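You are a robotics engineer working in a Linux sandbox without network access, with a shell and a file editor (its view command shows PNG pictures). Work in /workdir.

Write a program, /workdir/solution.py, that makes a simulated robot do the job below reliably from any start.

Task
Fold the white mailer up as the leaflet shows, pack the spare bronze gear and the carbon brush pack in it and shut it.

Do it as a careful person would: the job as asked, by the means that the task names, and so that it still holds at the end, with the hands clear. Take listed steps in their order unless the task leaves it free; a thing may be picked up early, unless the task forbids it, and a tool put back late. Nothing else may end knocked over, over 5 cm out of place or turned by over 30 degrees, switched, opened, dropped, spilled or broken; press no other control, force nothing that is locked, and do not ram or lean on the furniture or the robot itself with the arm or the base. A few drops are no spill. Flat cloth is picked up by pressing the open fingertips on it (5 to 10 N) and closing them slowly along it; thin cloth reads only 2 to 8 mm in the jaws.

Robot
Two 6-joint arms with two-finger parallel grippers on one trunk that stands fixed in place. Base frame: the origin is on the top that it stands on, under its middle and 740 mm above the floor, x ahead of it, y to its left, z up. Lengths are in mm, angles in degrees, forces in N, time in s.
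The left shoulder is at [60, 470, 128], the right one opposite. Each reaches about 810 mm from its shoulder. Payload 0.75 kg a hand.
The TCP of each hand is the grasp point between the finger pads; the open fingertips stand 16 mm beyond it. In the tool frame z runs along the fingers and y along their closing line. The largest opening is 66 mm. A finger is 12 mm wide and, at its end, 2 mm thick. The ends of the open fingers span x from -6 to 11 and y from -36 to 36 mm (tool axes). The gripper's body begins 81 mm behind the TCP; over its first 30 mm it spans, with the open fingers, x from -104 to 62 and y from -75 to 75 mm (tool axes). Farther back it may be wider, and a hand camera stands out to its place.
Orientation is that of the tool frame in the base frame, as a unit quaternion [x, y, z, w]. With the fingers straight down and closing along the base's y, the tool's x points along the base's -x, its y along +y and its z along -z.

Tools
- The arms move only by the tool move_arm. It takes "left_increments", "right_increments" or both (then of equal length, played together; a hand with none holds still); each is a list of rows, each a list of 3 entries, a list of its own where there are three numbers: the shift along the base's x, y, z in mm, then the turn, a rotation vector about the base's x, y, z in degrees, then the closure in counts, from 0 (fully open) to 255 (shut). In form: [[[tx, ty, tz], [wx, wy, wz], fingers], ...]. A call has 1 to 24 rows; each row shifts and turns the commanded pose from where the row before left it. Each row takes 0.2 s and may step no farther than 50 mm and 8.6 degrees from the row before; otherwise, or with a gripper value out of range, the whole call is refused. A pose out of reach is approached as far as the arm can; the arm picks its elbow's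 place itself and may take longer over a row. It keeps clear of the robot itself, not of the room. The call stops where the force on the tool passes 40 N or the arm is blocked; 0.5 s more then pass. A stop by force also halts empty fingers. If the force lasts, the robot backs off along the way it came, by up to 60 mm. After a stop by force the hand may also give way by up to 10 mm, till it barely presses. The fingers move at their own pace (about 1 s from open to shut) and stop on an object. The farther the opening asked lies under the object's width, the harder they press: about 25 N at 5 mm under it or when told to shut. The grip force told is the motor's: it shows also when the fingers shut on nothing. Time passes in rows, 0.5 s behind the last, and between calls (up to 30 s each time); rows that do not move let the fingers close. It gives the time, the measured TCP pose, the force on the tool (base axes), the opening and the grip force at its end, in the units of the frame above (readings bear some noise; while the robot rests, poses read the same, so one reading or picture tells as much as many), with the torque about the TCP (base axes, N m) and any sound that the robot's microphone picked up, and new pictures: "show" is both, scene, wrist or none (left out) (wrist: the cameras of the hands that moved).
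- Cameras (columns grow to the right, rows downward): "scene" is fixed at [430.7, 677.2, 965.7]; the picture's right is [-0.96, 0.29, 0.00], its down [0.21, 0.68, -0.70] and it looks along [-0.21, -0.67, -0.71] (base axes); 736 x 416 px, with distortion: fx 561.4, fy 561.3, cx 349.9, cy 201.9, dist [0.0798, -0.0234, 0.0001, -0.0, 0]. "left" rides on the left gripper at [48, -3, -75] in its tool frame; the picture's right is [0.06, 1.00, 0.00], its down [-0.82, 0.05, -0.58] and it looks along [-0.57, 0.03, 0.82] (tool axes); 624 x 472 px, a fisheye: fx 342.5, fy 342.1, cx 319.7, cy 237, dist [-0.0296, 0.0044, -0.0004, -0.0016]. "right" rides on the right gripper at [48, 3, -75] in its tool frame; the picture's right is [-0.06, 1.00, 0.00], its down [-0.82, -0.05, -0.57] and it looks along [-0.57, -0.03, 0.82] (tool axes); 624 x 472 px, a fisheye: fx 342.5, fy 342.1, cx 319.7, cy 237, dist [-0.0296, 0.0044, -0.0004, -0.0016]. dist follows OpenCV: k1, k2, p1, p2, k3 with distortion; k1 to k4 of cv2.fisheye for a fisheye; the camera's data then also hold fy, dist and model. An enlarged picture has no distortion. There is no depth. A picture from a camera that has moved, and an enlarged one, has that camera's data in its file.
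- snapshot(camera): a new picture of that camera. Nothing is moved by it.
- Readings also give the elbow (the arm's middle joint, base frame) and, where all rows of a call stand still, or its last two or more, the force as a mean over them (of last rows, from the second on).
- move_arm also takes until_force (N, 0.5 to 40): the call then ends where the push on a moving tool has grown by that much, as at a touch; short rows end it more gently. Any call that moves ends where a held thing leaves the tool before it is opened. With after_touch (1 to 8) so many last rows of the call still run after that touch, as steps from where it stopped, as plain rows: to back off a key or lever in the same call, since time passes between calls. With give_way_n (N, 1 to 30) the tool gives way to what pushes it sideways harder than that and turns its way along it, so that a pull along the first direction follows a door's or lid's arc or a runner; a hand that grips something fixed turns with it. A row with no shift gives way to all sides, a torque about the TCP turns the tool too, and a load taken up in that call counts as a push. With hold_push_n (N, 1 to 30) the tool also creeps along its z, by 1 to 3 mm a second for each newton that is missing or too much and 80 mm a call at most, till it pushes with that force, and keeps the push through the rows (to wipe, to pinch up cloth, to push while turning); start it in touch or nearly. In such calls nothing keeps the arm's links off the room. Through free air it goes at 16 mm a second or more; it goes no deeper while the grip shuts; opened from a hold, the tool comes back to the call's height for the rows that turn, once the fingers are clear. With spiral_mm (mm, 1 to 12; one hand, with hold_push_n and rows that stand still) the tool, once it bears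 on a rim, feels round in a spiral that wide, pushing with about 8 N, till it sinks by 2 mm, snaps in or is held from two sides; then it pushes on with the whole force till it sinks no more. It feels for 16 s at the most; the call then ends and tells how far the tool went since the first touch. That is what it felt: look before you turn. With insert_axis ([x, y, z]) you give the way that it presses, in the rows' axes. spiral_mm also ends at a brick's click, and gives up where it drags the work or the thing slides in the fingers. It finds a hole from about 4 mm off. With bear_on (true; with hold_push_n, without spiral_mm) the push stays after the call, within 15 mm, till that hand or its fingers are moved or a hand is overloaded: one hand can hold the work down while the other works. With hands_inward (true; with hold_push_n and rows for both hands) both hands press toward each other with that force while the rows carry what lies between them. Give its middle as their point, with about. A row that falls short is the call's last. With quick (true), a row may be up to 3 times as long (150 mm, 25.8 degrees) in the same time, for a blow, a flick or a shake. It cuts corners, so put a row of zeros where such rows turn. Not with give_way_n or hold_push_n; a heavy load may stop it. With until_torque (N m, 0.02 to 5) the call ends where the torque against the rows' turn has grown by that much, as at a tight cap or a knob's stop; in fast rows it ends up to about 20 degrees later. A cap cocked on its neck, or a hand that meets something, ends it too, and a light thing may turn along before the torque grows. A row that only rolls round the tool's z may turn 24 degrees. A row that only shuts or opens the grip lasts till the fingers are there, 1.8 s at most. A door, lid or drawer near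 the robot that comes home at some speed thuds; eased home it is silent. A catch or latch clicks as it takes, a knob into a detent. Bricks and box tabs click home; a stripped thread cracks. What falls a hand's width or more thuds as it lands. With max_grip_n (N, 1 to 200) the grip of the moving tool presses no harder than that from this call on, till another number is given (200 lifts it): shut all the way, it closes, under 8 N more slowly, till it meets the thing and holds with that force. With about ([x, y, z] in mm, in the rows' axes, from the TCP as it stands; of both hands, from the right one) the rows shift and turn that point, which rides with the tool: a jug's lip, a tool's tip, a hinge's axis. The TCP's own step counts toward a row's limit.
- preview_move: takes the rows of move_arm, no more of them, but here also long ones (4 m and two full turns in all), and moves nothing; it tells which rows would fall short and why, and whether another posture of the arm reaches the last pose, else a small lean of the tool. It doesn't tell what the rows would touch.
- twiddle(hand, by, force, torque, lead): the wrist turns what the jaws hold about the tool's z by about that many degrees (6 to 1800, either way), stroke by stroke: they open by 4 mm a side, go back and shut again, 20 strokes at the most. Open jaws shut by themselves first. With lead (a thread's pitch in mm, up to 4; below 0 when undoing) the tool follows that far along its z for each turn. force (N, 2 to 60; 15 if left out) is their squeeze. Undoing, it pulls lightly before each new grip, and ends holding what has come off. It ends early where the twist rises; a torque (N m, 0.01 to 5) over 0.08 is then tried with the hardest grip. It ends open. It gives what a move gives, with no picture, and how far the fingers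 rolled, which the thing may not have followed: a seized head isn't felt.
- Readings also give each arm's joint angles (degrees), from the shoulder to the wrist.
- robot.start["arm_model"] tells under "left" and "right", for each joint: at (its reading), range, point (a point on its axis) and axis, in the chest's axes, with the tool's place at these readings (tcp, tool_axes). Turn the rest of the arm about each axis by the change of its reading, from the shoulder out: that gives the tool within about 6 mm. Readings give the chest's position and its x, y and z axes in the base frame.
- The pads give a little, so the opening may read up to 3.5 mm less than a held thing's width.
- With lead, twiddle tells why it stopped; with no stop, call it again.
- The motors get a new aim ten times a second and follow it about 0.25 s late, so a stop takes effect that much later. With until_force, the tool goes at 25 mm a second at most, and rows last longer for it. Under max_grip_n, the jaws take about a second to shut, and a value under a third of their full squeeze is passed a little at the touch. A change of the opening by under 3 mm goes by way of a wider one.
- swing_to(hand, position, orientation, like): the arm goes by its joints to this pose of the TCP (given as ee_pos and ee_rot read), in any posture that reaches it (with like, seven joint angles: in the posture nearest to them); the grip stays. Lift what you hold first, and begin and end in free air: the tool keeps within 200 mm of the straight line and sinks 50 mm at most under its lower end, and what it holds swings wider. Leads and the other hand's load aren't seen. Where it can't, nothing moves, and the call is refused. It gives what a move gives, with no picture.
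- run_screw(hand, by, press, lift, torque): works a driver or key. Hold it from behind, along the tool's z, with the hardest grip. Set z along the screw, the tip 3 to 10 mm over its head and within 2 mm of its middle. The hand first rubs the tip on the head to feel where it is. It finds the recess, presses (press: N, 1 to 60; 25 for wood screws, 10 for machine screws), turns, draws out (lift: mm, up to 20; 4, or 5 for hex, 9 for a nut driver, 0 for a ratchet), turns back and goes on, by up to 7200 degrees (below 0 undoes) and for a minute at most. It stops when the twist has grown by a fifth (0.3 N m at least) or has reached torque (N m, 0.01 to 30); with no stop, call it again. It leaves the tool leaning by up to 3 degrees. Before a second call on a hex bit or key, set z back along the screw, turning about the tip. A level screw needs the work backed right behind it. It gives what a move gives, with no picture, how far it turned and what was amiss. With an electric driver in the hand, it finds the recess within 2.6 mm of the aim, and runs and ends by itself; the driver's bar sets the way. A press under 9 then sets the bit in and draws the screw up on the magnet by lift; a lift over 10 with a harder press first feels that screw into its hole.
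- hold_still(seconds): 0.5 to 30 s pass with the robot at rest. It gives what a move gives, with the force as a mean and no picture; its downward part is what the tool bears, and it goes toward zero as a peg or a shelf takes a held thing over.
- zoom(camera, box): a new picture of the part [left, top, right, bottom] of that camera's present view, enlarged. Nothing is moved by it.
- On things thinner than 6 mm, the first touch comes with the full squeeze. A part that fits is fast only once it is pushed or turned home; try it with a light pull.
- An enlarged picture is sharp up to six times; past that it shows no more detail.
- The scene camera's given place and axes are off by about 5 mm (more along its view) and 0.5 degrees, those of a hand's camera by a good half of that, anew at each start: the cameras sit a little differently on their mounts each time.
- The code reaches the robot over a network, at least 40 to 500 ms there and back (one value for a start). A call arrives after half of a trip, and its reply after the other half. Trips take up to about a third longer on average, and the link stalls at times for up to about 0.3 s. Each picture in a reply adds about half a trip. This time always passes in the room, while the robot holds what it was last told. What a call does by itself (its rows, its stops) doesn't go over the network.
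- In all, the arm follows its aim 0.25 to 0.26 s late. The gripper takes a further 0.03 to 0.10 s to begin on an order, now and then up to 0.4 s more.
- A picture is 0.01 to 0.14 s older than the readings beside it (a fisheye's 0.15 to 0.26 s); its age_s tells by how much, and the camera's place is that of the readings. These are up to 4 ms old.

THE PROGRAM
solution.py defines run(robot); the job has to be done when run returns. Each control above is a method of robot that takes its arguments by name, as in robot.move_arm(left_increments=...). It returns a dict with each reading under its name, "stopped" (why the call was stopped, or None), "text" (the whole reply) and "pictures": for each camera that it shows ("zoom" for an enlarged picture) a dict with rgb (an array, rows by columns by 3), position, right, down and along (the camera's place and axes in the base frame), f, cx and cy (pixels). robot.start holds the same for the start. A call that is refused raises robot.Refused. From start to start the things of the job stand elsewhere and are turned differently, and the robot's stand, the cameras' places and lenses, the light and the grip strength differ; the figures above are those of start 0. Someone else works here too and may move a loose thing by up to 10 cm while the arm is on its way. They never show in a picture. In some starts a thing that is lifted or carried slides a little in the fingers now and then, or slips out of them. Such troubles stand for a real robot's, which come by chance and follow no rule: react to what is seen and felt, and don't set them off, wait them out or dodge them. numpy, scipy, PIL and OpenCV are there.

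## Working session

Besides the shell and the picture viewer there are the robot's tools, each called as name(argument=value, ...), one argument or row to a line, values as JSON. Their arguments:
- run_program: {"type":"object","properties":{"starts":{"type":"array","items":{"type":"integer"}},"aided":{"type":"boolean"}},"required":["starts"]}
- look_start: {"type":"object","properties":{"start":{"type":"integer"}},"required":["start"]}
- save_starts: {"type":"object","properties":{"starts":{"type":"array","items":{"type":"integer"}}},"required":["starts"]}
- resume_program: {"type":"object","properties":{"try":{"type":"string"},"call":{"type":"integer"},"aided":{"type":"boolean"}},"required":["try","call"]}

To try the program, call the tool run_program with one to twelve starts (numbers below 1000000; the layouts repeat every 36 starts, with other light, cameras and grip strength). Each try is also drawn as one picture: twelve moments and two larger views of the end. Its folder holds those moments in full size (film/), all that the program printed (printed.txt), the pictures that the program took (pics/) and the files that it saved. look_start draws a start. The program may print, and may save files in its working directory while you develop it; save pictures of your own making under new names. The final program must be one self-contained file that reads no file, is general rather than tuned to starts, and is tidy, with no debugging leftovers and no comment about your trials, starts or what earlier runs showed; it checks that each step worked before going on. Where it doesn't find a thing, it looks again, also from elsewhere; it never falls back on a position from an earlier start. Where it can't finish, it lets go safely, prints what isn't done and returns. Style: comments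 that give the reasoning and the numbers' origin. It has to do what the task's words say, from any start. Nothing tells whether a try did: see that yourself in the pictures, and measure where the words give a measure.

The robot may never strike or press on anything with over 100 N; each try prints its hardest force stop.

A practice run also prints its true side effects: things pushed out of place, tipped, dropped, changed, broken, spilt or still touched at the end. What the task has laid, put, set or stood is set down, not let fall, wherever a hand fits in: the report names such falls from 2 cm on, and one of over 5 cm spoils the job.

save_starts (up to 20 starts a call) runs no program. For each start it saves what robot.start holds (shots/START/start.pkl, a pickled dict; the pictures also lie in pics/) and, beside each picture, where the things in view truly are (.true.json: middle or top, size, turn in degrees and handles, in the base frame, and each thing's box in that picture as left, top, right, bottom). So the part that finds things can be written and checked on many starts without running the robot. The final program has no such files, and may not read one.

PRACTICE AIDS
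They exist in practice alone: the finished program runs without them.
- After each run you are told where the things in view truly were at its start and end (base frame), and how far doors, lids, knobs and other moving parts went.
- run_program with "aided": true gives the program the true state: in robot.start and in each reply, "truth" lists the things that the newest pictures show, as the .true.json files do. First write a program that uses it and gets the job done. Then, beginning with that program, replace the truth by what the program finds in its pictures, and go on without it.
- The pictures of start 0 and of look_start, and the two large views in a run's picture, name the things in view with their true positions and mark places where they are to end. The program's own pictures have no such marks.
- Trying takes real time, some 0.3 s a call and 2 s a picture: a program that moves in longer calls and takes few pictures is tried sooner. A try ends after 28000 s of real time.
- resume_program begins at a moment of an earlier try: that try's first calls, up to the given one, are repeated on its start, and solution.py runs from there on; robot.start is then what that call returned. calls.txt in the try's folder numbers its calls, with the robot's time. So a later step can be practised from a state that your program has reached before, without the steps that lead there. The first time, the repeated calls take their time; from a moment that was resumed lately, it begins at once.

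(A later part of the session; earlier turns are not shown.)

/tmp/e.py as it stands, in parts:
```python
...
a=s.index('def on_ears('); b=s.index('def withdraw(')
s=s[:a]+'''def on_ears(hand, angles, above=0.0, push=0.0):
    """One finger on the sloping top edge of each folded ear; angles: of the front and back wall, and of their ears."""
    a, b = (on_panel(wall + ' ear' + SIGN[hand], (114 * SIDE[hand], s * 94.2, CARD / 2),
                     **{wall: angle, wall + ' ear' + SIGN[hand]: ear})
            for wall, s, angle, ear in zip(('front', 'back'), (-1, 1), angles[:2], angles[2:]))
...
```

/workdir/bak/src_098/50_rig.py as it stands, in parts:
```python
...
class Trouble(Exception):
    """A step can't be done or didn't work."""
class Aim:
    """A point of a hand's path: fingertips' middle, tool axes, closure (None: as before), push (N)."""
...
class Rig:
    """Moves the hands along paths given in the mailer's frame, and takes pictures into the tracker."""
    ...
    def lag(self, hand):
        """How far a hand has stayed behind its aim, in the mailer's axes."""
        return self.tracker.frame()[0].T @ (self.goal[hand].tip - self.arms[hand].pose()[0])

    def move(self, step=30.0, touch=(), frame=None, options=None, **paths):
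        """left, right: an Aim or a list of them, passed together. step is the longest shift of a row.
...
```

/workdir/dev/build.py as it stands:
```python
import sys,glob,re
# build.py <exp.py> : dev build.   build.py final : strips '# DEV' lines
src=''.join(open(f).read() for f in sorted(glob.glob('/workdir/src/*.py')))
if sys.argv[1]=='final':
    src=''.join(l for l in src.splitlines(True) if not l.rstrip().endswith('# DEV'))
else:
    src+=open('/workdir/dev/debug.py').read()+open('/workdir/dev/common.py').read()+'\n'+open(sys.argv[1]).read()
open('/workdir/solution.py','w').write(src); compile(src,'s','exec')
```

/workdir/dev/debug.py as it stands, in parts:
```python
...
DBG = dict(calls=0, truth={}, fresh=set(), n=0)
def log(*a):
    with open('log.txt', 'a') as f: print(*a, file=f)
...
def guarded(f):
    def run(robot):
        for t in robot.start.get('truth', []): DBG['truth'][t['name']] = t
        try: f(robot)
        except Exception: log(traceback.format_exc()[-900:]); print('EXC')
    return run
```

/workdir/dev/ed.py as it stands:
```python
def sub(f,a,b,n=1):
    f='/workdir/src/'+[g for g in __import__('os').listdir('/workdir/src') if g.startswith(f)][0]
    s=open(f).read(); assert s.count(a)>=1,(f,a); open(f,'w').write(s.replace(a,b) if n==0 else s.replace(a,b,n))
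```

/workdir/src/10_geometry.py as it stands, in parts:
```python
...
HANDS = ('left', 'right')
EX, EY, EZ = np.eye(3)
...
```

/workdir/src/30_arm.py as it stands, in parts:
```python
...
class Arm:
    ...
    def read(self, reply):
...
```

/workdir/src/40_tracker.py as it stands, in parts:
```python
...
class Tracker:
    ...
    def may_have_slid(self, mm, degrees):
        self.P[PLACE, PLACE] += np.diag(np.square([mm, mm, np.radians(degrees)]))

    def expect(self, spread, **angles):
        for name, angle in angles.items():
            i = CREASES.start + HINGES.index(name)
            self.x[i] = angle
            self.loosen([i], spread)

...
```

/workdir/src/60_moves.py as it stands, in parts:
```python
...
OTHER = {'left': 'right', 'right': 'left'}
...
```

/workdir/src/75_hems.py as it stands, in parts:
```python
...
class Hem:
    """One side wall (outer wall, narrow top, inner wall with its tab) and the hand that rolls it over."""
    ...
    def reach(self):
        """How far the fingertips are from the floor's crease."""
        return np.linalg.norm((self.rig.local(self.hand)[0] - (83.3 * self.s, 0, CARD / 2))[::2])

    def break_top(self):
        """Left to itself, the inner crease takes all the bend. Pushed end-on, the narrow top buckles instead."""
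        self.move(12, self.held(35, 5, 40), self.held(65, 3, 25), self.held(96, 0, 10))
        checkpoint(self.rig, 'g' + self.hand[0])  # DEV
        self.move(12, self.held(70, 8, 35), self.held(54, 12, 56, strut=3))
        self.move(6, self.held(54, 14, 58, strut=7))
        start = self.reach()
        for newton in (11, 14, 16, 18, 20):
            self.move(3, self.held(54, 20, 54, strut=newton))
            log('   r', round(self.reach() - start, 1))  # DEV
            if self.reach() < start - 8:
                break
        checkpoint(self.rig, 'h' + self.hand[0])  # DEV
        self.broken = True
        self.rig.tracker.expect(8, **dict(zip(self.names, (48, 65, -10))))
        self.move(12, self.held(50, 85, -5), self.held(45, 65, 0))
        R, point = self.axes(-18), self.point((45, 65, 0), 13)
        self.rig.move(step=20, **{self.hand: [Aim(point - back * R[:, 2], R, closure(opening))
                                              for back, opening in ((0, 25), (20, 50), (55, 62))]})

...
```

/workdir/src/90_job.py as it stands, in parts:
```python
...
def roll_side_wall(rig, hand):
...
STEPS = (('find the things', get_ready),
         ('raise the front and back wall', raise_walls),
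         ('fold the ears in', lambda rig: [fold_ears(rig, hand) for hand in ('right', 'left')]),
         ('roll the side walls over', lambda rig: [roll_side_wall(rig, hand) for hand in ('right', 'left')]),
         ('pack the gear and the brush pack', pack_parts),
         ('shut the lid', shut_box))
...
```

resume_program(
  try="098_start389",
  call=237,
  aided=true,
)

```text
start 389: the program ran to its end; ended at 462 s after 4 calls; force stops 0; side effects: spares box left inner is still touched; spares box right front ear is still touched; picture: runs/100_start389/film.png
truly, at the start (base frame, mm): white mailer middle [198.0, 109.0, 2.0], turned 124.0 degrees; spare bronze gear middle [242.0, -245.0, 8.0], turned 131.0 degrees; white mailer inside top [195.0, 107.0, 3.0], turned 124.0 degrees; white mailer left front ear middle [318.0, 68.0, 2.0], turned to -0.0 degrees (shut 90.0, open 0.0); white mailer left wall top middle [279.0, -11.0, 2.0], turned to -0.0 degrees (shut 90.0, open 0.0); white mailer left outer wall middle [261.0, 16.0, 2.0], turned to -0.0 degrees (shut 90.0, open 0.0); white mailer left inner wall middle [296.0, -37.0, 2.0], turned to -0.0 degrees (shut 90.0, open 0.0); white mailer front wall middle [263.0, 152.0, 2.0], turned to 0.0 degrees (shut 90.0, open 0.0); white mailer left back ear middle [191.0, -18.0, 2.0], turned to 0.0 degrees (shut 90.0, open 0.0); white mailer back wall middle [133.0, 65.0, 2.0], turned to -0.0 degrees (shut 90.0, open 0.0); white mailer right front ear middle [205.0, 236.0, 2.0], turned to -0.0 degrees (shut 90.0, open 0.0); white mailer left lid wing middle [122.0, -54.0, 2.0], turned to 0.0 degrees (shut 90.0, open 0.0); white mailer right outer wall middle [135.0, 202.0, 2.0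], turned to -0.0 degrees (shut 90.0, open 0.0); white mailer lid middle [70.0, 23.0, 2.0], turned to -0.0 degrees (shut 90.0, open 0.0); white mailer right back ear middle [78.0, 150.0, 2.0], turned to 0.0 degrees (shut 90.0, open 0.0); white mailer right wall top middle [117.0, 229.0, 2.0], turned to -0.0 degrees (shut 90.0, open 0.0)
truly, at the end (base frame, mm): white mailer middle [210.0, 36.0, 2.0], turned 88.0 degrees; spare bronze gear middle [243.0, -339.0, 8.0], turned 136.0 degrees; white mailer inside top [206.0, 36.0, 3.0], turned 88.0 degrees; carbon brush pack middle [162.0, -322.0, 9.0], turned -150.0 degrees; white mailer left inner wall middle [206.0, -79.0, 59.0], turned to 3.7 degrees (shut 90.0, open 0.0); white mailer left wall top middle [205.0, -97.0, 33.0], turned to 91.3 degrees (shut 90.0, open 0.0); white mailer left front ear middle [246.0, -46.0, 35.0], turned to 88.4 degrees (shut 90.0, open 0.0); white mailer right front ear middle [259.0, 97.0, 32.0], turned to 141.2 degrees (shut 90.0, open 0.0); white mailer left outer wall middle [206.0, -73.0, 16.0], turned to 29.1 degrees (shut 90.0, open 0.0); white mailer right back ear middle [180.0, 119.0, 33.0], turned to 83.5 degrees (shut 90.0, open 0.0); white mailer front wall middle [269.0, 33.0, 28.0], turned to 69.4 degrees (shut 90.0, open 0.0); white mailer left back ear middle [174.0, -44.0, 33.0], turned to 87.5 degrees (shut 90.0, open 0.0); white mailer back wall middle [156.0, 38.0, 31.0], turned to 80.2 degrees (shut 90.0, open 0.0); white mailer right outer wall middle [214.0, 148.0, 2.0], turned to 0.0 degrees (shut 90.0, open 0.0); white mailer lid middle [143.0, 38.0, 106.0], turned to -0.0 degrees (shut 90.0, open 0.0); white mailer left lid wing middle [139.0, -55.0, 106.0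], turned to -2.5 degrees (shut 90.0, open 0.0)
truly, parts that move: white mailer left front ear turns from 90 (shut) to 0 (open) degrees: -0 at the start, -24.4 to 172 on the way, 88.4 at the end; white mailer left wall top turns from 90 (shut) to 0 (open) degrees: -0 at the start, -0.2 to 102.6 on the way, 91.3 at the end; white mailer left outer wall turns from 90 (shut) to 0 (open) degrees: -0 at the start, -0.1 to 89 on the way, 29.1 at the end; white mailer left inner wall turns from 90 (shut) to 0 (open) degrees: -0 at the start, -14.4 to 18.3 on the way, 3.7 at the end; white mailer front wall turns from 90 (shut) to 0 (open) degrees: 0 at the start, 0 to 146.4 on the way, 69.4 at the end; white mailer left back ear turns from 90 (shut) to 0 (open) degrees: 0 at the start, -15.7 to 171.2 on the way, 87.5 at the end; white mailer back wall turns from 90 (shut) to 0 (open) degrees: -0 at the start, -0 to 145.5 on the way, 80.2 at the end; white mailer right front ear turns from 90 (shut) to 0 (open) degrees: -0 at the start, -24.4 to 172 on the way, 141.2 at the end
([210.0, 35.0, 2.0], 88.0) back=80 front=70 be-=88 fe-=88 i-=4 w-=-2 o-=29 t-=91 lid=-0 be+=84 fe+=141 w+=0 o+=0
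[236.9, -85.7, 63.2] 2.1 [-1.1, -5.8, 4.4] [231.4, 74.4, 56.7] 20.0
```

```bash
cd /workdir; python3 - <<'E'
exec(open('/workdir/dev/ed.py').read())
sub('75', """        self.rig.tracker.expect(8, **dict(zip(self.names, (48, 65, -10))))
        self.move(12""", """        self.rig.tracker.expect(8, **dict(zip(self.names, (48, 65, -10))))
        if self.reach() < start - 11:       # buckling brings the hand 6 to 9 mm nearer; for more, the box must have yielded
            self.rig.tracker.may_have_slid(20, 4)
            raise Trouble('the box has slid away under the push')
        self.move(12""")
E
cat > dev/eh.py <<'E'
_move = Hem.move
def slipping(self, step, *aims, **more):
    if np.linalg.norm(aims[0].force) > 17.9 and self.hand not in DBG.setdefault('slid', set()):
        DBG['slid'].add(self.hand)
        o = OTHER[self.hand]; g = self.rig.goal[o]
        log('NOTE holder moved', self.rig.lag(o))
        self.rig.move(step=20, touch=HANDS, **{o: Aim(g.tip + 7 * EZ, g.R, g.grip)})
        aims = [Aim(a.tip - 6 * self.s * EX, a.R, a.grip, a.force) for a in aims]
    return _move(self, step, *aims, **more)
Hem.move = slipping
def part(robot):
    rig = Rig(robot)
    for _, step in STEPS[:3]:
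        step(rig)
    global see_to
    _see = see_to
    def see_to(rig, what, *a, **k):
        if 'side wall' in what: k['tries'] = 2
        return _see(rig, what, *a, **k)
    roll_side_wall(rig, 'right')
    log('NOTE hem ok')
run = guarded(part)
E
python3 dev/build.py dev/eh.py; grep -n "def may_have_slid" -A8 src/40_tracker.py; grep -n "def ease\|def lag" -A10 src/50_rig.py; grep -n "def look_in" -B32 -A14 src/62_looking.py; grep -n "class Aim" -A10 src/*.py
```

```text
48:    def may_have_slid(self, mm, degrees):
49-        self.P[PLACE, PLACE] += np.diag(np.square([mm, mm, np.radians(degrees)]))
50-
51-    def expect(self, spread, **angles):
52-        for name, angle in angles.items():
53-            i = CREASES.start + HINGES.index(name)
54-            self.x[i] = angle
55-            self.loosen([i], spread)
56-
54:    def lag(self, hand):
55-        """How far a hand has stayed behind its aim, in the mailer's axes."""
56-        return self.tracker.frame()[0].T @ (self.goal[hand].tip - self.arms[hand].pose()[0])
57-
58-    def move(self, step=30.0, touch=(), frame=None, options=None, **paths):
59-        """left, right: an Aim or a list of them, passed together. step is the longest shift of a row.
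60-
61-        touch names the hands that may end up pressing on something without having been told to push.
62-        """
63-        M, origin = frame or self.tracker.frame()
64-        paths = {hand: path if isinstance(path, list) else [path] for hand, path in paths.items()}
--
144:    def ease(self, hand):
145-        """Stop pressing without moving: the command goes to where the joints stand."""
146-        arm = self.arms[hand]
147-        arm.aim, arm.side = arm.q.copy(), np.zeros(6)
148-        self.goal[hand] = Aim(*arm.pose(), arm.grip)
149-        self.call('move_arm', **{hand + '_increments': [arm.row(arm.q, arm.grip)]})
150-        debug_move(self, [hand])  # DEV
151-
152-    def picture(self, source):
153-        if not self.settled:
154-            self.call('hold_still', seconds=0.7)        # right after a move, pictures lag behind the readings
src/50_rig.py:11:class Aim:
src/50_rig.py-12-    """A point of a hand's path: fingertips' middle, tool axes, closure (None: as before), push (N)."""
src/50_rig.py-13-
src/50_rig.py-14-    def __init__(self, tip, R, grip=None, force=(0, 0, 0)):
src/50_rig.py-15-        self.tip, self.R, self.grip, self.force = np.array(tip, float), R, grip, np.array(force, float)
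src/50_rig.py-16-
src/50_rig.py-17-    def moved(self, M, origin):
src/50_rig.py-18-        return Aim(origin + M @ self.tip, M @ self.R, self.grip, M @ self.force)
src/50_rig.py-19-
src/50_rig.py-20-    def toward(self, other, t):
src/50_rig.py-21-        return Aim(self.tip + t * (other.tip - self.tip), exp_rot(t * log_rot(other.R @ self.R.T)) @ self.R,
```

run_program(
  starts=[389,402,403],
  aided=true,
)

```text
start 389: the program ran to its end; ended at 673 s after 304 calls; force stops 0; side effects: none; picture: runs/101_start389/film.png
truly, at the start (base frame, mm): white mailer middle [198.0, 109.0, 2.0], turned 124.0 degrees; spare bronze gear middle [242.0, -245.0, 8.0], turned 131.0 degrees; white mailer inside top [195.0, 107.0, 3.0], turned 124.0 degrees; white mailer left front ear middle [318.0, 68.0, 2.0], turned to -0.0 degrees (shut 90.0, open 0.0); white mailer left wall top middle [279.0, -11.0, 2.0], turned to -0.0 degrees (shut 90.0, open 0.0); white mailer left outer wall middle [261.0, 16.0, 2.0], turned to -0.0 degrees (shut 90.0, open 0.0); white mailer left inner wall middle [296.0, -37.0, 2.0], turned to -0.0 degrees (shut 90.0, open 0.0); white mailer front wall middle [263.0, 152.0, 2.0], turned to 0.0 degrees (shut 90.0, open 0.0); white mailer left back ear middle [191.0, -18.0, 2.0], turned to 0.0 degrees (shut 90.0, open 0.0); white mailer back wall middle [133.0, 65.0, 2.0], turned to -0.0 degrees (shut 90.0, open 0.0); white mailer right front ear middle [205.0, 236.0, 2.0], turned to -0.0 degrees (shut 90.0, open 0.0); white mailer left lid wing middle [122.0, -54.0, 2.0], turned to 0.0 degrees (shut 90.0, open 0.0); white mailer right outer wall middle [135.0, 202.0, 2.0], turned to -0.0 degrees (shut 90.0, open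 0.0); white mailer lid middle [70.0, 23.0, 2.0], turned to -0.0 degrees (shut 90.0, open 0.0); white mailer right back ear middle [78.0, 150.0, 2.0], turned to 0.0 degrees (shut 90.0, open 0.0); white mailer right wall top middle [117.0, 229.0, 2.0], turned to -0.0 degrees (shut 90.0, open 0.0)
truly, at the end (base frame, mm): white mailer middle [208.0, 19.0, 2.0], turned 85.0 degrees; spare bronze gear middle [242.0, -339.0, 8.0], turned 111.0 degrees; white mailer inside top [204.0, 19.0, 3.0], turned 85.0 degrees; carbon brush pack middle [161.0, -323.0, 9.0], turned -150.0 degrees; white mailer left inner wall middle [196.0, -106.0, 76.0], turned to 1.4 degrees (shut 90.0, open 0.0); white mailer left wall top middle [196.0, -106.0, 45.0], turned to 45.7 degrees (shut 90.0, open 0.0); white mailer left outer wall middle [198.0, -85.0, 22.0], turned to 43.3 degrees (shut 90.0, open 0.0); white mailer right inner wall middle [223.0, 195.0, 4.0], turned to 0.5 degrees (shut 90.0, open 0.0); white mailer right wall top middle [221.0, 163.0, 3.0], turned to 0.7 degrees (shut 90.0, open 0.0); white mailer left front ear middle [235.0, -65.0, 33.0], turned to 87.8 degrees (shut 90.0, open 0.0); white mailer left lid wing middle [131.0, -68.0, 105.0], turned to -1.3 degrees (shut 90.0, open 0.0); white mailer right front ear middle [250.0, 97.0, 33.0], turned to 84.9 degrees (shut 90.0, open 0.0); white mailer right lid wing middle [149.0, 118.0, 105.0], turned to 0.2 degrees (shut 90.0, open 0.0); white mailer right outer wall middle [218.0, 131.0, 2.0], turned to 0.9 degrees (shut 90.0, open 0.0); white mailer left back ear middle [167.0, -59.0, 32.0], turned to 86.8 degrees (shut 90.0, open 0.0); white mailer right back ear middle [182.0, 106.0, 32.0], turned to 78.4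 degrees (shut 90.0, open 0.0)
truly, parts that move: white mailer left front ear turns from 90 (shut) to 0 (open) degrees: -0 at the start, -23.6 to 172 on the way, 87.8 at the end; white mailer left wall top turns from 90 (shut) to 0 (open) degrees: -0 at the start, -0.2 to 93.4 on the way, 45.7 at the end; white mailer left outer wall turns from 90 (shut) to 0 (open) degrees: -0 at the start, -0.1 to 90.5 on the way, 43.3 at the end; white mailer left inner wall turns from 90 (shut) to 0 (open) degrees: -0 at the start, -14.5 to 22.6 on the way, 1.4 at the end; white mailer front wall turns from 90 (shut) to 0 (open) degrees: 0 at the start, 0 to 146.5 on the way, 84.9 at the end; white mailer left back ear turns from 90 (shut) to 0 (open) degrees: 0 at the start, -16.4 to 170.6 on the way, 86.8 at the end; white mailer back wall turns from 90 (shut) to 0 (open) degrees: -0 at the start, -0 to 145.7 on the way, 86.7 at the end; white mailer right front ear turns from 90 (shut) to 0 (open) degrees: -0 at the start, -23.6 to 172 on the way, 84.9 at the end
the right side wall: the left hand cannot reach [186. 133.  49.]
the right side wall: the inner wall is not between the fingers
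EXC

start 402: the program ran to its end; ended at 649 s after 281 calls; force stops 0; side effects: none; picture: runs/101_start402/film.png
truly, at the start (base frame, mm): white mailer middle [184.0, 131.0, 2.0], turned 114.0 degrees; spare bronze gear middle [139.0, -175.0, 8.0], turned -70.0 degrees; white mailer inside top [180.0, 130.0, 3.0], turned 114.0 degrees; carbon brush pack middle [9.0, -127.0, 9.0], turned -4.0 degrees; white mailer left inner wall middle [256.0, -30.0, 2.0], turned to -0.0 degrees (shut 90.0, open 0.0); white mailer left wall top middle [243.0, -1.0, 2.0], turned to -0.0 degrees (shut 90.0, open 0.0); white mailer left outer wall middle [230.0, 29.0, 2.0], turned to -0.0 degrees (shut 90.0, open 0.0); white mailer left front ear middle [295.0, 70.0, 2.0], turned to -0.0 degrees (shut 90.0, open 0.0); white mailer front wall middle [255.0, 163.0, 2.0], turned to 0.0 degrees (shut 90.0, open 0.0); white mailer left back ear middle [155.0, 8.0, 2.0], turned to 0.0 degrees (shut 90.0, open 0.0); white mailer right front ear middle [213.0, 255.0, 2.0], turned to -0.0 degrees (shut 90.0, open 0.0); white mailer right outer wall middle [138.0, 234.0, 2.0], turned to -0.0 degrees (shut 90.0, open 0.0); white mailer left lid wing middle [81.0, -16.0, 2.0], turned to 0.0 degrees (shut 90.0, open 0.0); white mailer right wall top middle [125.0, 264.0, 2.0], turned to -0.0 degrees (shut 90.0, open 0.0); white mailer back wall middle [112.0, 100.0, 2.0], turned to -0.0 degrees (shut 90.0, open 0.0); white mailer right inner wall middle [112.0, 292.0, 2.0], turned to -0.0 degrees (shut 90.0, open 0.0)
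truly, at the end (base frame, mm): white mailer middle [218.0, 21.0, 2.0], turned 100.0 degrees; spare bronze gear middle [244.0, -336.0, 8.0], turned -110.0 degrees; white mailer inside top [214.0, 20.0, 3.0], turned 100.0 degrees; carbon brush pack middle [161.0, -320.0, 9.0], turned 51.0 degrees; white mailer left inner wall middle [242.0, -113.0, 69.0], turned to 1.4 degrees (shut 90.0, open 0.0); white mailer left wall top middle [242.0, -109.0, 38.0], turned to 47.0 degrees (shut 90.0, open 0.0); white mailer left outer wall middle [237.0, -85.0, 18.0], turned to 34.5 degrees (shut 90.0, open 0.0); white mailer right inner wall middle [186.0, 194.0, 4.0], turned to 0.4 degrees (shut 90.0, open 0.0); white mailer right front ear middle [240.0, 111.0, 34.0], turned to 75.7 degrees (shut 90.0, open 0.0); white mailer left front ear middle [270.0, -51.0, 35.0], turned to 89.0 degrees (shut 90.0, open 0.0); white mailer right wall top middle [192.0, 163.0, 3.0], turned to 0.7 degrees (shut 90.0, open 0.0); white mailer left lid wing middle [160.0, -85.0, 103.0], turned to -3.3 degrees (shut 90.0, open 0.0); white mailer right lid wing middle [127.0, 98.0, 104.0], turned to 0.2 degrees (shut 90.0, open 0.0); white mailer left back ear middle [198.0, -66.0, 33.0], turned to 86.2 degrees (shut 90.0, open 0.0); white mailer right outer wall middle [197.0, 131.0, 2.0], turned to 0.9 degrees (shut 90.0, open 0.0); white mailer right back ear middle [168.0, 96.0, 33.0], turned to 82.3 degrees (shut 90.0, open 0.0)
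truly, parts that move: white mailer left inner wall turns from 90 (shut) to 0 (open) degrees: -0 at the start, -13.7 to 20.9 on the way, 1.4 at the end; white mailer left wall top turns from 90 (shut) to 0 (open) degrees: -0 at the start, -0.1 to 93.1 on the way, 47 at the end; white mailer left outer wall turns from 90 (shut) to 0 (open) degrees: -0 at the start, -0.1 to 90.5 on the way, 34.5 at the end; white mailer left front ear turns from 90 (shut) to 0 (open) degrees: -0 at the start, -21.1 to 172 on the way, 89 at the end; white mailer front wall turns from 90 (shut) to 0 (open) degrees: 0 at the start, -0.1 to 145.1 on the way, 70.8 at the end; white mailer left back ear turns from 90 (shut) to 0 (open) degrees: 0 at the start, -15 to 166.7 on the way, 86.2 at the end; white mailer right front ear turns from 90 (shut) to 0 (open) degrees: -0 at the start, -21.1 to 172 on the way, 75.7 at the end; white mailer right outer wall turns from 90 (shut) to 0 (open) degrees: -0 at the start, -0.6 to 4.1 on the way, 0.9 at the end
the right side wall: the left hand cannot reach [183. 146.  50.]
the right side wall: the mailer is not to be seen
EXC

start 403: the program ran to its end; ended at 478 s after 271 calls; force stops 0; side effects: none; picture: runs/101_start403/film.png
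truly, at the start (base frame, mm): white mailer middle [178.0, 26.0, 2.0], turned 103.0 degrees; spare bronze gear middle [100.0, -226.0, 8.0], turned 54.0 degrees; white mailer inside top [174.0, 25.0, 3.0], turned 103.0 degrees; carbon brush pack middle [-4.0, -201.0, 9.0], turned -104.0 degrees; white mailer left inner wall middle [218.0, -146.0, 2.0], turned to -0.0 degrees (shut 90.0, open 0.0); white mailer left wall top middle [211.0, -115.0, 2.0], turned to -0.0 degrees (shut 90.0, open 0.0); white mailer left outer wall middle [204.0, -84.0, 2.0], turned to -0.0 degrees (shut 90.0, open 0.0); white mailer left front ear middle [276.0, -55.0, 2.0], turned to -0.0 degrees (shut 90.0, open 0.0); white mailer right front ear middle [230.0, 142.0, 2.0], turned to -0.0 degrees (shut 90.0, open 0.0); white mailer right inner wall middle [138.0, 198.0, 2.0], turned to -0.0 degrees (shut 90.0, open 0.0); white mailer left back ear middle [127.0, -90.0, 2.0], turned to 0.0 degrees (shut 90.0, open 0.0)
truly, at the end (base frame, mm): white mailer middle [224.0, 5.0, 2.0], turned 93.0 degrees; white mailer inside top [220.0, 5.0, 3.0], turned 93.0 degrees; carbon brush pack middle [168.0, -317.0, 9.0], turned 51.0 degrees; white mailer left lid wing middle [176.0, -90.0, 107.0], turned to -1.6 degrees (shut 90.0, open 0.0); white mailer left wall top middle [228.0, -75.0, 60.0], turned to 80.5 degrees (shut 90.0, open 0.0); white mailer right lid wing middle [168.0, 95.0, 107.0], turned to 0.1 degrees (shut 90.0, open 0.0); white mailer right inner wall middle [216.0, 181.0, 3.0], turned to 0.0 degrees (shut 90.0, open 0.0); white mailer right wall top middle [218.0, 150.0, 2.0], turned to 0.6 degrees (shut 90.0, open 0.0); white mailer left outer wall middle [228.0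, -79.0, 31.0], turned to 89.6 degrees (shut 90.0, open 0.0); white mailer right front ear middle [251.0, 92.0, 31.0], turned to 73.8 degrees (shut 90.0, open 0.0); white mailer left inner wall middle [228.0, -72.0, 32.0], turned to 98.7 degrees (shut 90.0, open 0.0); white mailer left back ear middle [200.0, -77.0, 30.0], turned to 89.4 degrees (shut 90.0, open 0.0); white mailer right outer wall middle [219.0, 117.0, 2.0], turned to 0.8 degrees (shut 90.0, open 0.0); white mailer right back ear middle [191.0, 88.0, 30.0], turned to 77.6 degrees (shut 90.0, open 0.0); white mailer lid middle [172.0, 2.0, 107.0], turned to -0.0 degrees (shut 90.0, open 0.0); white mailer front wall middle [276.0, 7.0, 30.0], turned to 84.7 degrees (shut 90.0, open 0.0)
truly, parts that move: white mailer left inner wall turns from 90 (shut) to 0 (open) degrees: -0 at the start, -24.3 to 108.9 on the way, 98.7 at the end; white mailer left wall top turns from 90 (shut) to 0 (open) degrees: -0 at the start, -0.2 to 105.7 on the way, 80.5 at the end; white mailer left outer wall turns from 90 (shut) to 0 (open) degrees: -0 at the start, -0.1 to 90.5 on the way, 89.6 at the end; white mailer left front ear turns from 90 (shut) to 0 (open) degrees: -0 at the start, -23.4 to 172 on the way, 89.4 at the end; white mailer right front ear turns from 90 (shut) to 0 (open) degrees: -0 at the start, -25.8 to 172 on the way, 73.8 at the end; white mailer right inner wall turns from 90 (shut) to 0 (open) degrees: -0 at the start, -0 to 1.6 on the way, 0 at the end; white mailer left back ear turns from 90 (shut) to 0 (open) degrees: 0 at the start, -14.3 to 164.9 on the way, 89.4 at the end; white mailer right wall top turns from 90 (shut) to 0 (open) degrees: -0 at the start, -0.5 to 0.9 on the way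, 0.6 at the end
```

```bash
cd /workdir; for s in 389 402 403; do echo "=== $s"; awk '/NOTE holder/{p=1} p' runs/101_start$s/log.txt | grep -v "doubt" | cut -c1-200 | head -42; done; grep -n "^def look_in" -B50 -A12 src/*.py | cut -d- -f3- | cut -c1-170
```

```text
=== 389
NOTE holder moved [-2.9  0.5  2.7]
NOTE the right side wall the left hand cannot reach [186. 133.  49.]
#227 443s/716 L[59.8 10.6 44.4] e[-0.5  0.4  1.1] F[1 1 0] w15.9 | M(217,25,2) y89 t0 t-=83 o-=38 i-=4 front=82 back=84 fe+=108 o+=-0 be+=85
#228 444s/718 R[-93.2 -12.3  51.4] e[1.6 2.  0.5] F[ 2  0 -1] w1.8 | M(213,27,2) y90 t1 t-=80 i-=6 front=76 back=80 fe+=89 be+=82
#229 448s/725 R[-189.7  -11.9   89.9] e[ 0.3  0.3 -0.1] F[ 8 -7 -1] w1.8 | M(178,-68,23) y113 t19 t-=30 o-=40 i-=-2 fe+=69 o+=2 t+=1
#230 449s/727 R[-190.   -20.    89.2] e[ 0.   0.  -0.8] F[-5  6 -2] w1.8 | M(186,-68,23) y113 t19
#231 451s/731 L[118.2 -15.3  90. ] e[ 0.4 -0.4 -0.3] F[-7 -8 -6] w29.9 | back=76
#232 455s/737 L[190.1 -15.5  89.7] e[ 0.1 -0.1 -0.3] F[ 7  5 -4] w29.9 | M(187,-67,24) y113 t19
#233 456s/738 L[190.6 -20.   90.4] e[0.6 0.  0.4] F[ 6  6 -3] w29.9 | 
#234 458s/741 L[159.1 -19.8  95.1] e[-0.9  0.2  0.1] F[8 6 0] R[-158.9  -19.6   95.7] e[1.1 0.4 0.7] F[-6  6 -1] | M(187,-66,2) y112 t0 t-=42 o-=44 i-=-0 back=75
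#237 match left 50/148 BAD (225.4,6.7) y90.5 sd[8.6 8.6] front=56~7 back=92~7 fe+=40~7 be+=88~7 fe-=93~0 be-=93~1 o-=50~7 t-=5~7 i-=30~7 | 
#237 match right 40/92 BAD (224.8,8.4) y90.4 sd[8.6 8.6] front=58~7 back=90~7 fe+=40~7 be+=86~7 fe-=93~0 be-=93~1 o-=47~7 i-=28~7 | 
   search scene 80.0 [300.  -64.   93.1]
   search scene 82.0 [300.  -64.   90.1]
   search scene 77.0 [300.  -60.   93.1]
   search scene 72.0 [300.  -56.   90.1]
   search scene 73.0 [300.  -56.   90.1]
#238 match scene 127/341 BAD (299.1,-66.6) y90.5 sd[8. 8.] front=88~0 back=91~1 fe+=94~1 be+=86~1 fe-=92~0 be-=93~1 o-=-9~7 t-=-4~7 | M(188,-65,2) y112 t0
#238 match left 48/173 BAD (301.7,-67.5) y91.3 sd[8. 8.] front=72~7 back=97~7 fe+=141~7 be+=86~7 fe-=93~0 be-=93~1 o-=47~7 t-=3~7 i-=28~7 | 
#238 match right 24/148 BAD (300.1,-61.9) y85.2 sd[8. 8.] front=90~7 back=108~7 fe+=140~7 be+=86~7 fe-=93~0 be-=93~1 o-=58~7 t-=6~7 i-=30~7 | 
   search left 36.0 [212.  -40.  129.1]
   search left 35.0 [208.  -48.  126.1]
   search left 35.0 [212.  -40.  129.1]
   search left 34.0 [208.  -56.  123.1]
   search left 39.0 [ 236.  -112.    69.1]
#238 match left 53/165 BAD (235.1,-111.5) y71.5 sd[8. 8.] front=88~0 back=90~1 fe+=94~1 be+=86~1 fe-=93~0 be-=93~1 o-=50~7 t-=5~7 i-=30~7 | 
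#238 match left 56/147 BAD (234.9,-112.6) y71.7 sd[8. 8.] front=94~7 back=93~7 fe+=19~7 be+=81~7 fe-=93~0 be-=93~1 o-=9~7 t-=3~7 i-=25~7 | 
#238 match right 16/84 BAD (233.8,-108.2) y68.9 sd[8. 8.] front=95~7 back=91~7 fe+=36~7 be+=82~7 fe-=93~0 be-=93~1 o-=8~7 i-=25~7 | 
   search right 40.0 [124.   64.  123.1]
   search right 44.0 [116.   80.  117.1]
   search right 40.0 [128.   60.  123.1]
   search right 35.0 [160.    8.  117.1]
   search right 35.0 [176.  -20.  117.1]
#238 match right 69/237 BAD (119.2,73.9) y123.3 sd[8. 8.] front=88~0 back=90~1 fe+=94~1 be+=86~1 fe-=93~0 be-=93~1 | 
#238 match left 67/147 BAD (118.2,84.5) y118.2 sd[8. 8.] front=81~7 back=74~7 fe+=40~7 be+=86~7 fe-=93~0 be-=93~1 o-=49~7 t-=5~7 i-=30~7 | 
#238 match right 42/68 ok (119.4,89.7) y115.8 sd[1.8 2.3] front=90~7 back=77~1 fe+=40~7 be+=86~7 fe-=93~0 be-=93~1 o-=57~2 t-=6~6 i-=31~7 | 
#239 see zoom | M(188,-65,2) y113 t0
== checkpoint right_side_wall call 239 459s M(188,-65) y113 back=75 front=76 be-=87 fe-=88 o-=44 t-=42 be+=82 fe+=70
#240 512s/890 L[ 30.1 -50.9 103.6] e[ 0.1 -1.9 -1.4] F[ 8 -3 -2] w39.8 | 
#241 514s/893 L[ 30.6 -47.3  40.8] e[0.6 1.7 0.3] F[-2 -2  5] w39.8 | o+=1
#242 515s/894 L[ 30.7 -47.8  40. ] e[ 0.7  1.2 -0.5] F[-1 -1  2] | 
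#243 517s/896 L[ 31.3 -46.4  39.7] e[ 1.3  2.6 -0.8] F[0 0 2] w40.0 | 
=== 402
NOTE holder moved [-2.3  0.7  2.3]
NOTE the right side wall the left hand cannot reach [183. 146.  50.]
#230 498s/779 L[58.8  8.7 44.7] e[-0.   0.3  1. ] F[4 3 0] w16.5 | M(209,33,2) y90 t0 i-=6 t-=84 o-=35 front=79 fe+=108 o+=-0 back=83 be+=86
#231 499s/781 R[-92.7  -9.5  47.6] e[ 1.3  1.6 -0.5] F[-2  1 -2] w1.9 | M(205,35,2) y91 t1 o-=34 front=76 fe+=90 back=81 be+=85
#232 503s/789 R[-190.1  -11.1   89.9] e[-0.1 -1.6 -0.1] F[ 7 -7 -2] w1.9 | M(176,-65,24) y113 t19 i-=-2 t-=30 o-=40 front=74 fe+=70 o+=2
#233 504s/791 R[-189.6  -20.1   89.6] e[ 0.4 -0.1 -0.4] F[-5  6 -2] w1.9 | M(185,-64,24) y113 t19
#234 507s/795 L[116.3 -18.1  91.7] e[-0.4 -1.2  1.5] F[-8 -8 -4] w30.5 | M(185,-64,24) y114 t19 back=76
#235 511s/801 L[190.9 -17.1  90.5] e[ 0.9  1.  -1.2] F[ 7  5 -3] w30.5 | M(186,-63,24) y114 t19
#236 512s/803 L[189.9 -20.5  92. ] e[-0.1 -0.5  0.3] F[ 7  6 -2] w30.5 | M(186,-63,24) y113 t19
#237 514s/806 L[160.3 -20.5  94.6] e[ 0.3 -0.5 -0.4] F[ 6  5 -1] R[-158.9  -19.7   96.5] e[1.1 0.3 1.5] F[-6  5  0] | M(188,-62,2) y114 t0 i-=-1 t-=41 o-=44 back=75
#240 match left 53/163 BAD (237.8,12.1) y90.6 sd[8.6 8.6] front=75~7 back=87~7 fe+=20~7 be+=81~7 fe-=94~1 be-=92~1 o-=30~7 t-=5~7 i-=30~7 w-=-4~1 | 
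#240 match right 57/187 BAD (237.4,7.1) y90.2 sd[8.6 8.6] front=77~7 back=84~7 fe+=20~7 be+=80~7 fe-=94~1 be-=92~1 o-=29~7 t-=5~7 i-=30~7 w-=-3~1 | 
   search scene 56.0 [192.  -60.  114.5]
   search scene 56.0 [148.   64.  111.5]
   search scene 55.0 [148.   64.  111.5]
   search scene 60.0 [192.  -60.  114.5]
   search scene 58.0 [192.  -60.  114.5]
#241 match scene 198/337 ok (196.9,-59.2) y116.3 sd[0.8 0.9] front=87~0 back=89~0 fe+=95~1 be+=88~1 fe-=94~0 be-=92~1 o-=33~4 t-=7~6 i-=32~6 w-=-4~1 | M(189,-61,2) y114 t0
#241 match left 95/114 ok (196.6,-59.1) y116.2 sd[0.8 0.9] front=81~2 back=74~1 fe+=82~2 be+=86~1 fe-=94~0 be-=92~1 o-=50~7 t-=5~7 i-=30~7 w-=-4~1 | 
#241 match right 87/156 ok (195.9,-59.5) y115.9 sd[0.7 0.8] front=81~1 back=74~1 fe+=81~1 be+=86~1 fe-=94~0 be-=92~1 o-=58~1 t-=6~5 i-=30~5 w-=-4~1 | 
#242 see zoom | 
== checkpoint right_side_wall call 242 516s M(189,-61) y114 back=75 front=74 be-=86 fe-=89 w-=-3 o-=44 t-=42 be+=85 fe+=70
#243 560s/906 R[-29.3 -54.8 103.9] e[ 0.7  0.5 -1.1] F[-6  8 -1] w39.7 | M(188,-58,2) y115 t0 t-=43 o-=42
#244 563s/909 R[-30.5 -54.4  37.9] e[-0.5  1.  -2. ] F[-1  2  2] w39.7 | o+=0
#245 564s/911 R[-29.5 -53.7  38.1] e[ 0.5  1.7 -1.9] F[1 0 5] w2.4 | M(194,-56,2) y116 t0 front=87
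#246 567s/915 R[ -1.7 -81.1  40.7] e[-0.2  1.   0.7] F[-6  9  1] w2.4 | M(216,6,3) y91 t1
#247 568s/917 R[-29.8 -55.2  40.6] e[0.2 0.1 0.6] F[-8  4  0] w40.5 | M(216,6,2) y91 t0 front=77
#248 571s/920 R[-150.9  -76.2  111.5] e[-0.9 -1.2  1.5] F[ 9 -7 -2] w40.5 | 
#249 574s/923 L[159.4 -19.9  96. ] e[-0.6  0.1  1. ] F[-8 -8  0] R[-160.1  -19.6   95.6] e[-0.1  0.4  0.6] F[ 8 -6  0] | 
#252 match left 145/197 ok (219.9,4.4) y91.7 sd[1.2 0.9] front=79~0 back=75~0 fe+=80~1 be+=86~1 fe-=94~0 be-=92~1 o-=58~1 t-=6~5 i-=31~5 w-=-4~1 | 
#252 match right 62/149 BAD (218.8,4.0) y91.3 sd[1.2 0.9] front=79~0 back=75~0 fe+=80~1 be+=86~1 fe-=94~0 be-=92~1 o-=58~1 t-=6~5 i-=31~5 w-=-4~1 | 
#253 580s/932 R[-175.9  -21.2   69. ] e[-0.7 -1.2  0.4] F[-5  5 -1] | M(215,13,2) y97 t0 i-=2 t-=47 o-=33
#254 583s/935 L[95.8 -4.2 84.5] e[ 0.3  0.5 -1.1] F[6 6 2] w37.5 | 
#255 584s/937 L[58.6 11.7 66.1] e[-1.6  0.7 -1.3] F[9 6 3] w37.5 | 
#256 588s/941 L[61.8  8.2 42.7] e[ 4.7 -1.7 -3.2] F[ 3  2 25] w15.4 | front=84 fe+=67 back=78
#258 match right 11/45 BAD (219.8,4.5) y91.7 sd[2.3 2.2] front=88~4 back=86~4 fe+=80~1 be+=86~1 fe-=94~0 be-=92~1 o-=58~1 t-=6~5 i-=31~5 w-=-4~1 | 
   search scene 48.0 [220.   12.   97.7]
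#259 match scene 277/346 ok (218.6,12.7) y96.8 sd[0.7 0.9] front=89~2 back=77~0 fe+=80~1 be+=86~1 fe-=94~0 be-=91~1 o-=58~1 t-=6~5 i-=30~5 w-=-4~1 | 
#259 match right 21/52 ok (218.9,12.6) y96.9 sd[0.7 0.8] front=87~1 back=77~0 fe+=80~1 be+=86~1 fe-=94~0 be-=91~0 o-=57~1 t-=7~5 i-=30~5 w-=-4~1 | 
NOTE brace [87.4 77.4 79.8 85.7] true 84.0 77.9 67.1 84.8 shift 0.5 lag 2.0
#260 596s/956 L[59.1 11.6 69.3] e[1.9 1.2 0.9] F[ 1 -1 -8] w40.8 | M(218,21,2) y101 t0 o-=34 front=77 fe+=70 back=76 be+=75
#262 match right 17/48 BAD (217.9,13.5) y96.8 sd[2.1 2.2] front=76~4 back=74~4 fe+=75~3 be+=81~3 fe-=94~0 be-=91~0 o-=57~1 t-=7~5 i-=30~5 w-=-4~1 | 
=== 403


# ---------------------------------------------------------------- front and back wall, ears
def look_over(rig, doubts=()):
    """Both hands look at the mailer from beside its ends."""
    rig.move(frame=squared_up(rig), **{hand: Aim((170 * s, 0, 110), leaning(hand, 20, 0, 90), OPEN) for hand, s in SIDE.items()})
    locate(rig, *HANDS, doubts=doubts)


src/70_walls.py:10:def look_in(rig, doubts=()):
    """Both hands look at the half-made box from its front corners."""
    rig.move(**{hand: Aim((160 * s, -20, 95), leaning(hand, 25, 0, 45), OPEN) for hand, s in SIDE.items()})
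    locate(rig, *HANDS, doubts=doubts)


def dragging(rig, hand):
    """The aims that press on the flat blank: on the end flap, unless the mast or the hand's own shoulder is too near."""
    (M, origin), s = rig.tracker.frame(), SIDE[hand]
    for u, v in ((170, 28), (125, 10), (103, -72), (55, -78)):
        point = origin + M @ (u * s, v, 0)
        reach = np.linalg.norm((point - rig.arms[hand].points[0])[:2])
        if np.linalg.norm(point) > 150 and reach > 245:
```

```bash
cd /workdir; sed -n 58,143p src/50_rig.py; sed -n 30,47p src/40_tracker.py; grep -n "def lift" -A8 src/*.py; grep -n "def frame" -A5 src/40_tracker.py
```

```text
    def move(self, step=30.0, touch=(), frame=None, options=None, **paths):
        """left, right: an Aim or a list of them, passed together. step is the longest shift of a row.

        touch names the hands that may end up pressing on something without having been told to push.
        """
        M, origin = frame or self.tracker.frame()
        paths = {hand: path if isinstance(path, list) else [path] for hand, path in paths.items()}
        plan, at = {hand: [] for hand in paths}, {hand: self.goal[hand] for hand in paths}
        count = max(map(len, paths.values()))
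        for i in range(count):
            ends, rows = {}, 1.0
            for hand, path in paths.items():
                end = ends[hand] = path[min(i, len(path) - 1)].moved(M, origin)
                end.grip = at[hand].grip if end.grip is None else end.grip
                rows = max(rows, np.linalg.norm(end.tip - at[hand].tip) / step,
                           np.linalg.norm(end.force - at[hand].force) / 4,
                           np.degrees(np.linalg.norm(log_rot(end.R @ at[hand].R.T))) / min(7.0, 0.7 * step))
            rows = int(np.ceil(rows - 1e-6))
            shares = list(np.arange(1, rows + 1) / rows)
            if i == count - 1 and step > 12 and rows > 1:
                shares[-1:] = [1 - 0.3 / rows, 1.0]                 # ease out, or the joints overshoot
            for hand in paths:
                plan[hand] += [at[hand].toward(ends[hand], t) for t in shares]
            at = ends
        for hand, steps in plan.items():
            arm = self.arms[hand]
            q = arm.aim
            for i, aim in enumerate(steps):
                q = arm.solve(aim.tip, aim.R, q)
                if q is None:
                    raise Trouble(f'the {hand} hand cannot reach {np.round(aim.tip)}')
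                steps[i] = (q + arm.give(q, aim.force), aim.grip)
        self.play(plan, at, touch, options)

    def play(self, plan, ends, touch=(), options=None):
        """Send joint paths as rows. A stop on the way is Trouble: it also takes the load off a holding hand."""
        first, stops, count = 0, 0, len(next(iter(plan.values())))
        while first < count:
            rows = {hand + '_increments': [self.arms[hand].row(*s) for s in steps[first:first + 24]]
                    for hand, steps in plan.items()}
            reply = self.call('move_arm', **rows, **(options or {}))
            why = reply['stopped'] or ''
            if 'held thing' in why and not self.carrying:
                # Card that gives way between the jaws looks like a lost load to the robot: go on from that row.
                first += int(re.search(r'stopped in row (\d+)', reply['text']).group(1))
                for hand, arm in self.arms.items():
                    plan.setdefault(hand, [(arm.aim, arm.grip)] * count)
                    arm.restart(hanging=not self.goal[hand].force.any())
                stops += 1
                first = min(first, count - 1) if stops < 4 else first
            elif why or any('out of reach' in key for key in reply):
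                for hand, arm in self.arms.items():     # a stop sets the commands to where the hands are
                    if hand in plan or why:
                        arm.restart(hanging='force' not in why)
                        self.goal[hand] = Aim(*arm.pose(), arm.grip)
                debug_move(self, plan)  # DEV
                raise Trouble(why or 'a pose was out of reach')
            else:
                first += 24
        for hand in ends:
            self.goal[hand] = ends[hand]
            if hand not in touch and not ends[hand].force.any():
                self.arms[hand].trim(0.6)
        debug_move(self, plan)  # DEV

    def allows(self, hand, aims):
        """Whether the robot would take a hand through these aims (base frame): it keeps clear of its own body."""
        arm, rows = self.arms[hand], []
        p0, R0 = arm.command
        for aim in aims:
            q = arm.posture(aim.tip, aim.R, 1)
            if q is None:
                return False
            p, R = arm.forward(q)[:2]
            rows.append([(p - p0).tolist(), np.degrees(log_rot(R @ R0.T)).tolist(), OPEN])
            p0, R0 = p, R
        DBG['calls'] += 1  # DEV
        return not any('fall short' in key for key in self.robot.preview_move(**{hand + '_increments': rows}))

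    def grip(self, hand, closure, newton=200, rows=1):
        """Move the jaws alone; returns the opening."""
        self.arms[hand].grip = self.goal[hand].grip = closure
        self.call('move_arm', max_grip_n=newton, **{hand + '_increments': [[[0] * 3, [0] * 3, closure]] * rows})
        debug_move(self, [hand])  # DEV
        return self.arms[hand].width

        self.x = np.zeros(STATES)
        spread = np.zeros(STATES)
        for hand in HANDS:
            self.x[ARM_STATE[hand]], spread[ARM_STATE[hand]] = ARM_MEAN, ARM_SPREAD
        spread[SCENE_STATE] = np.r_[[6.0] * 3, np.radians([0.5] * 3)]
        self.P = np.diag(spread ** 2)
        self.loosen(CREASES, 1e-3)

    def loosen(self, index, spread):
        """Forget what is known of some states, down to this spread."""
        index = np.arange(STATES)[index]
        self.P[index, :] = self.P[:, index] = 0
        self.P[index, index] = np.square(spread)

    def put(self, x, y, yaw, mm, degrees):
        self.x[PLACE] = x, y, yaw
        self.loosen(PLACE, [mm, mm, np.radians(degrees)])

src/60_moves.py:61:def lift(rig, height, *hands):
src/60_moves.py-62-    """Take the load off these hands, then raise their fingertips straight up to this height."""
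src/60_moves.py-63-    goals = {hand: rig.goal[hand] for hand in hands}
src/60_moves.py-64-    rig.move(frame=BASE, **{hand: [Aim(g.tip + EZ, g.R), Aim(flat(g.tip, max(height, g.tip[2] + 2)), g.R)]
src/60_moves.py-65-                            for hand, g in goals.items()})
src/60_moves.py-66-
src/60_moves.py-67-
src/60_moves.py-68-def bending(angle):
src/60_moves.py-69-    """The springy part of a first bend (degrees); the rest of it stays in the crease."""
57:    def frame(self, x=None):
58-        x = self.x if x is None else x
59-        return turn(EZ, x[2]), np.array([x[0], x[1], 0.0])
60-
61-    def angles(self, x=None):
62-        return dict(zip(HINGES, (self.x if x is None else x)[CREASES]))
```

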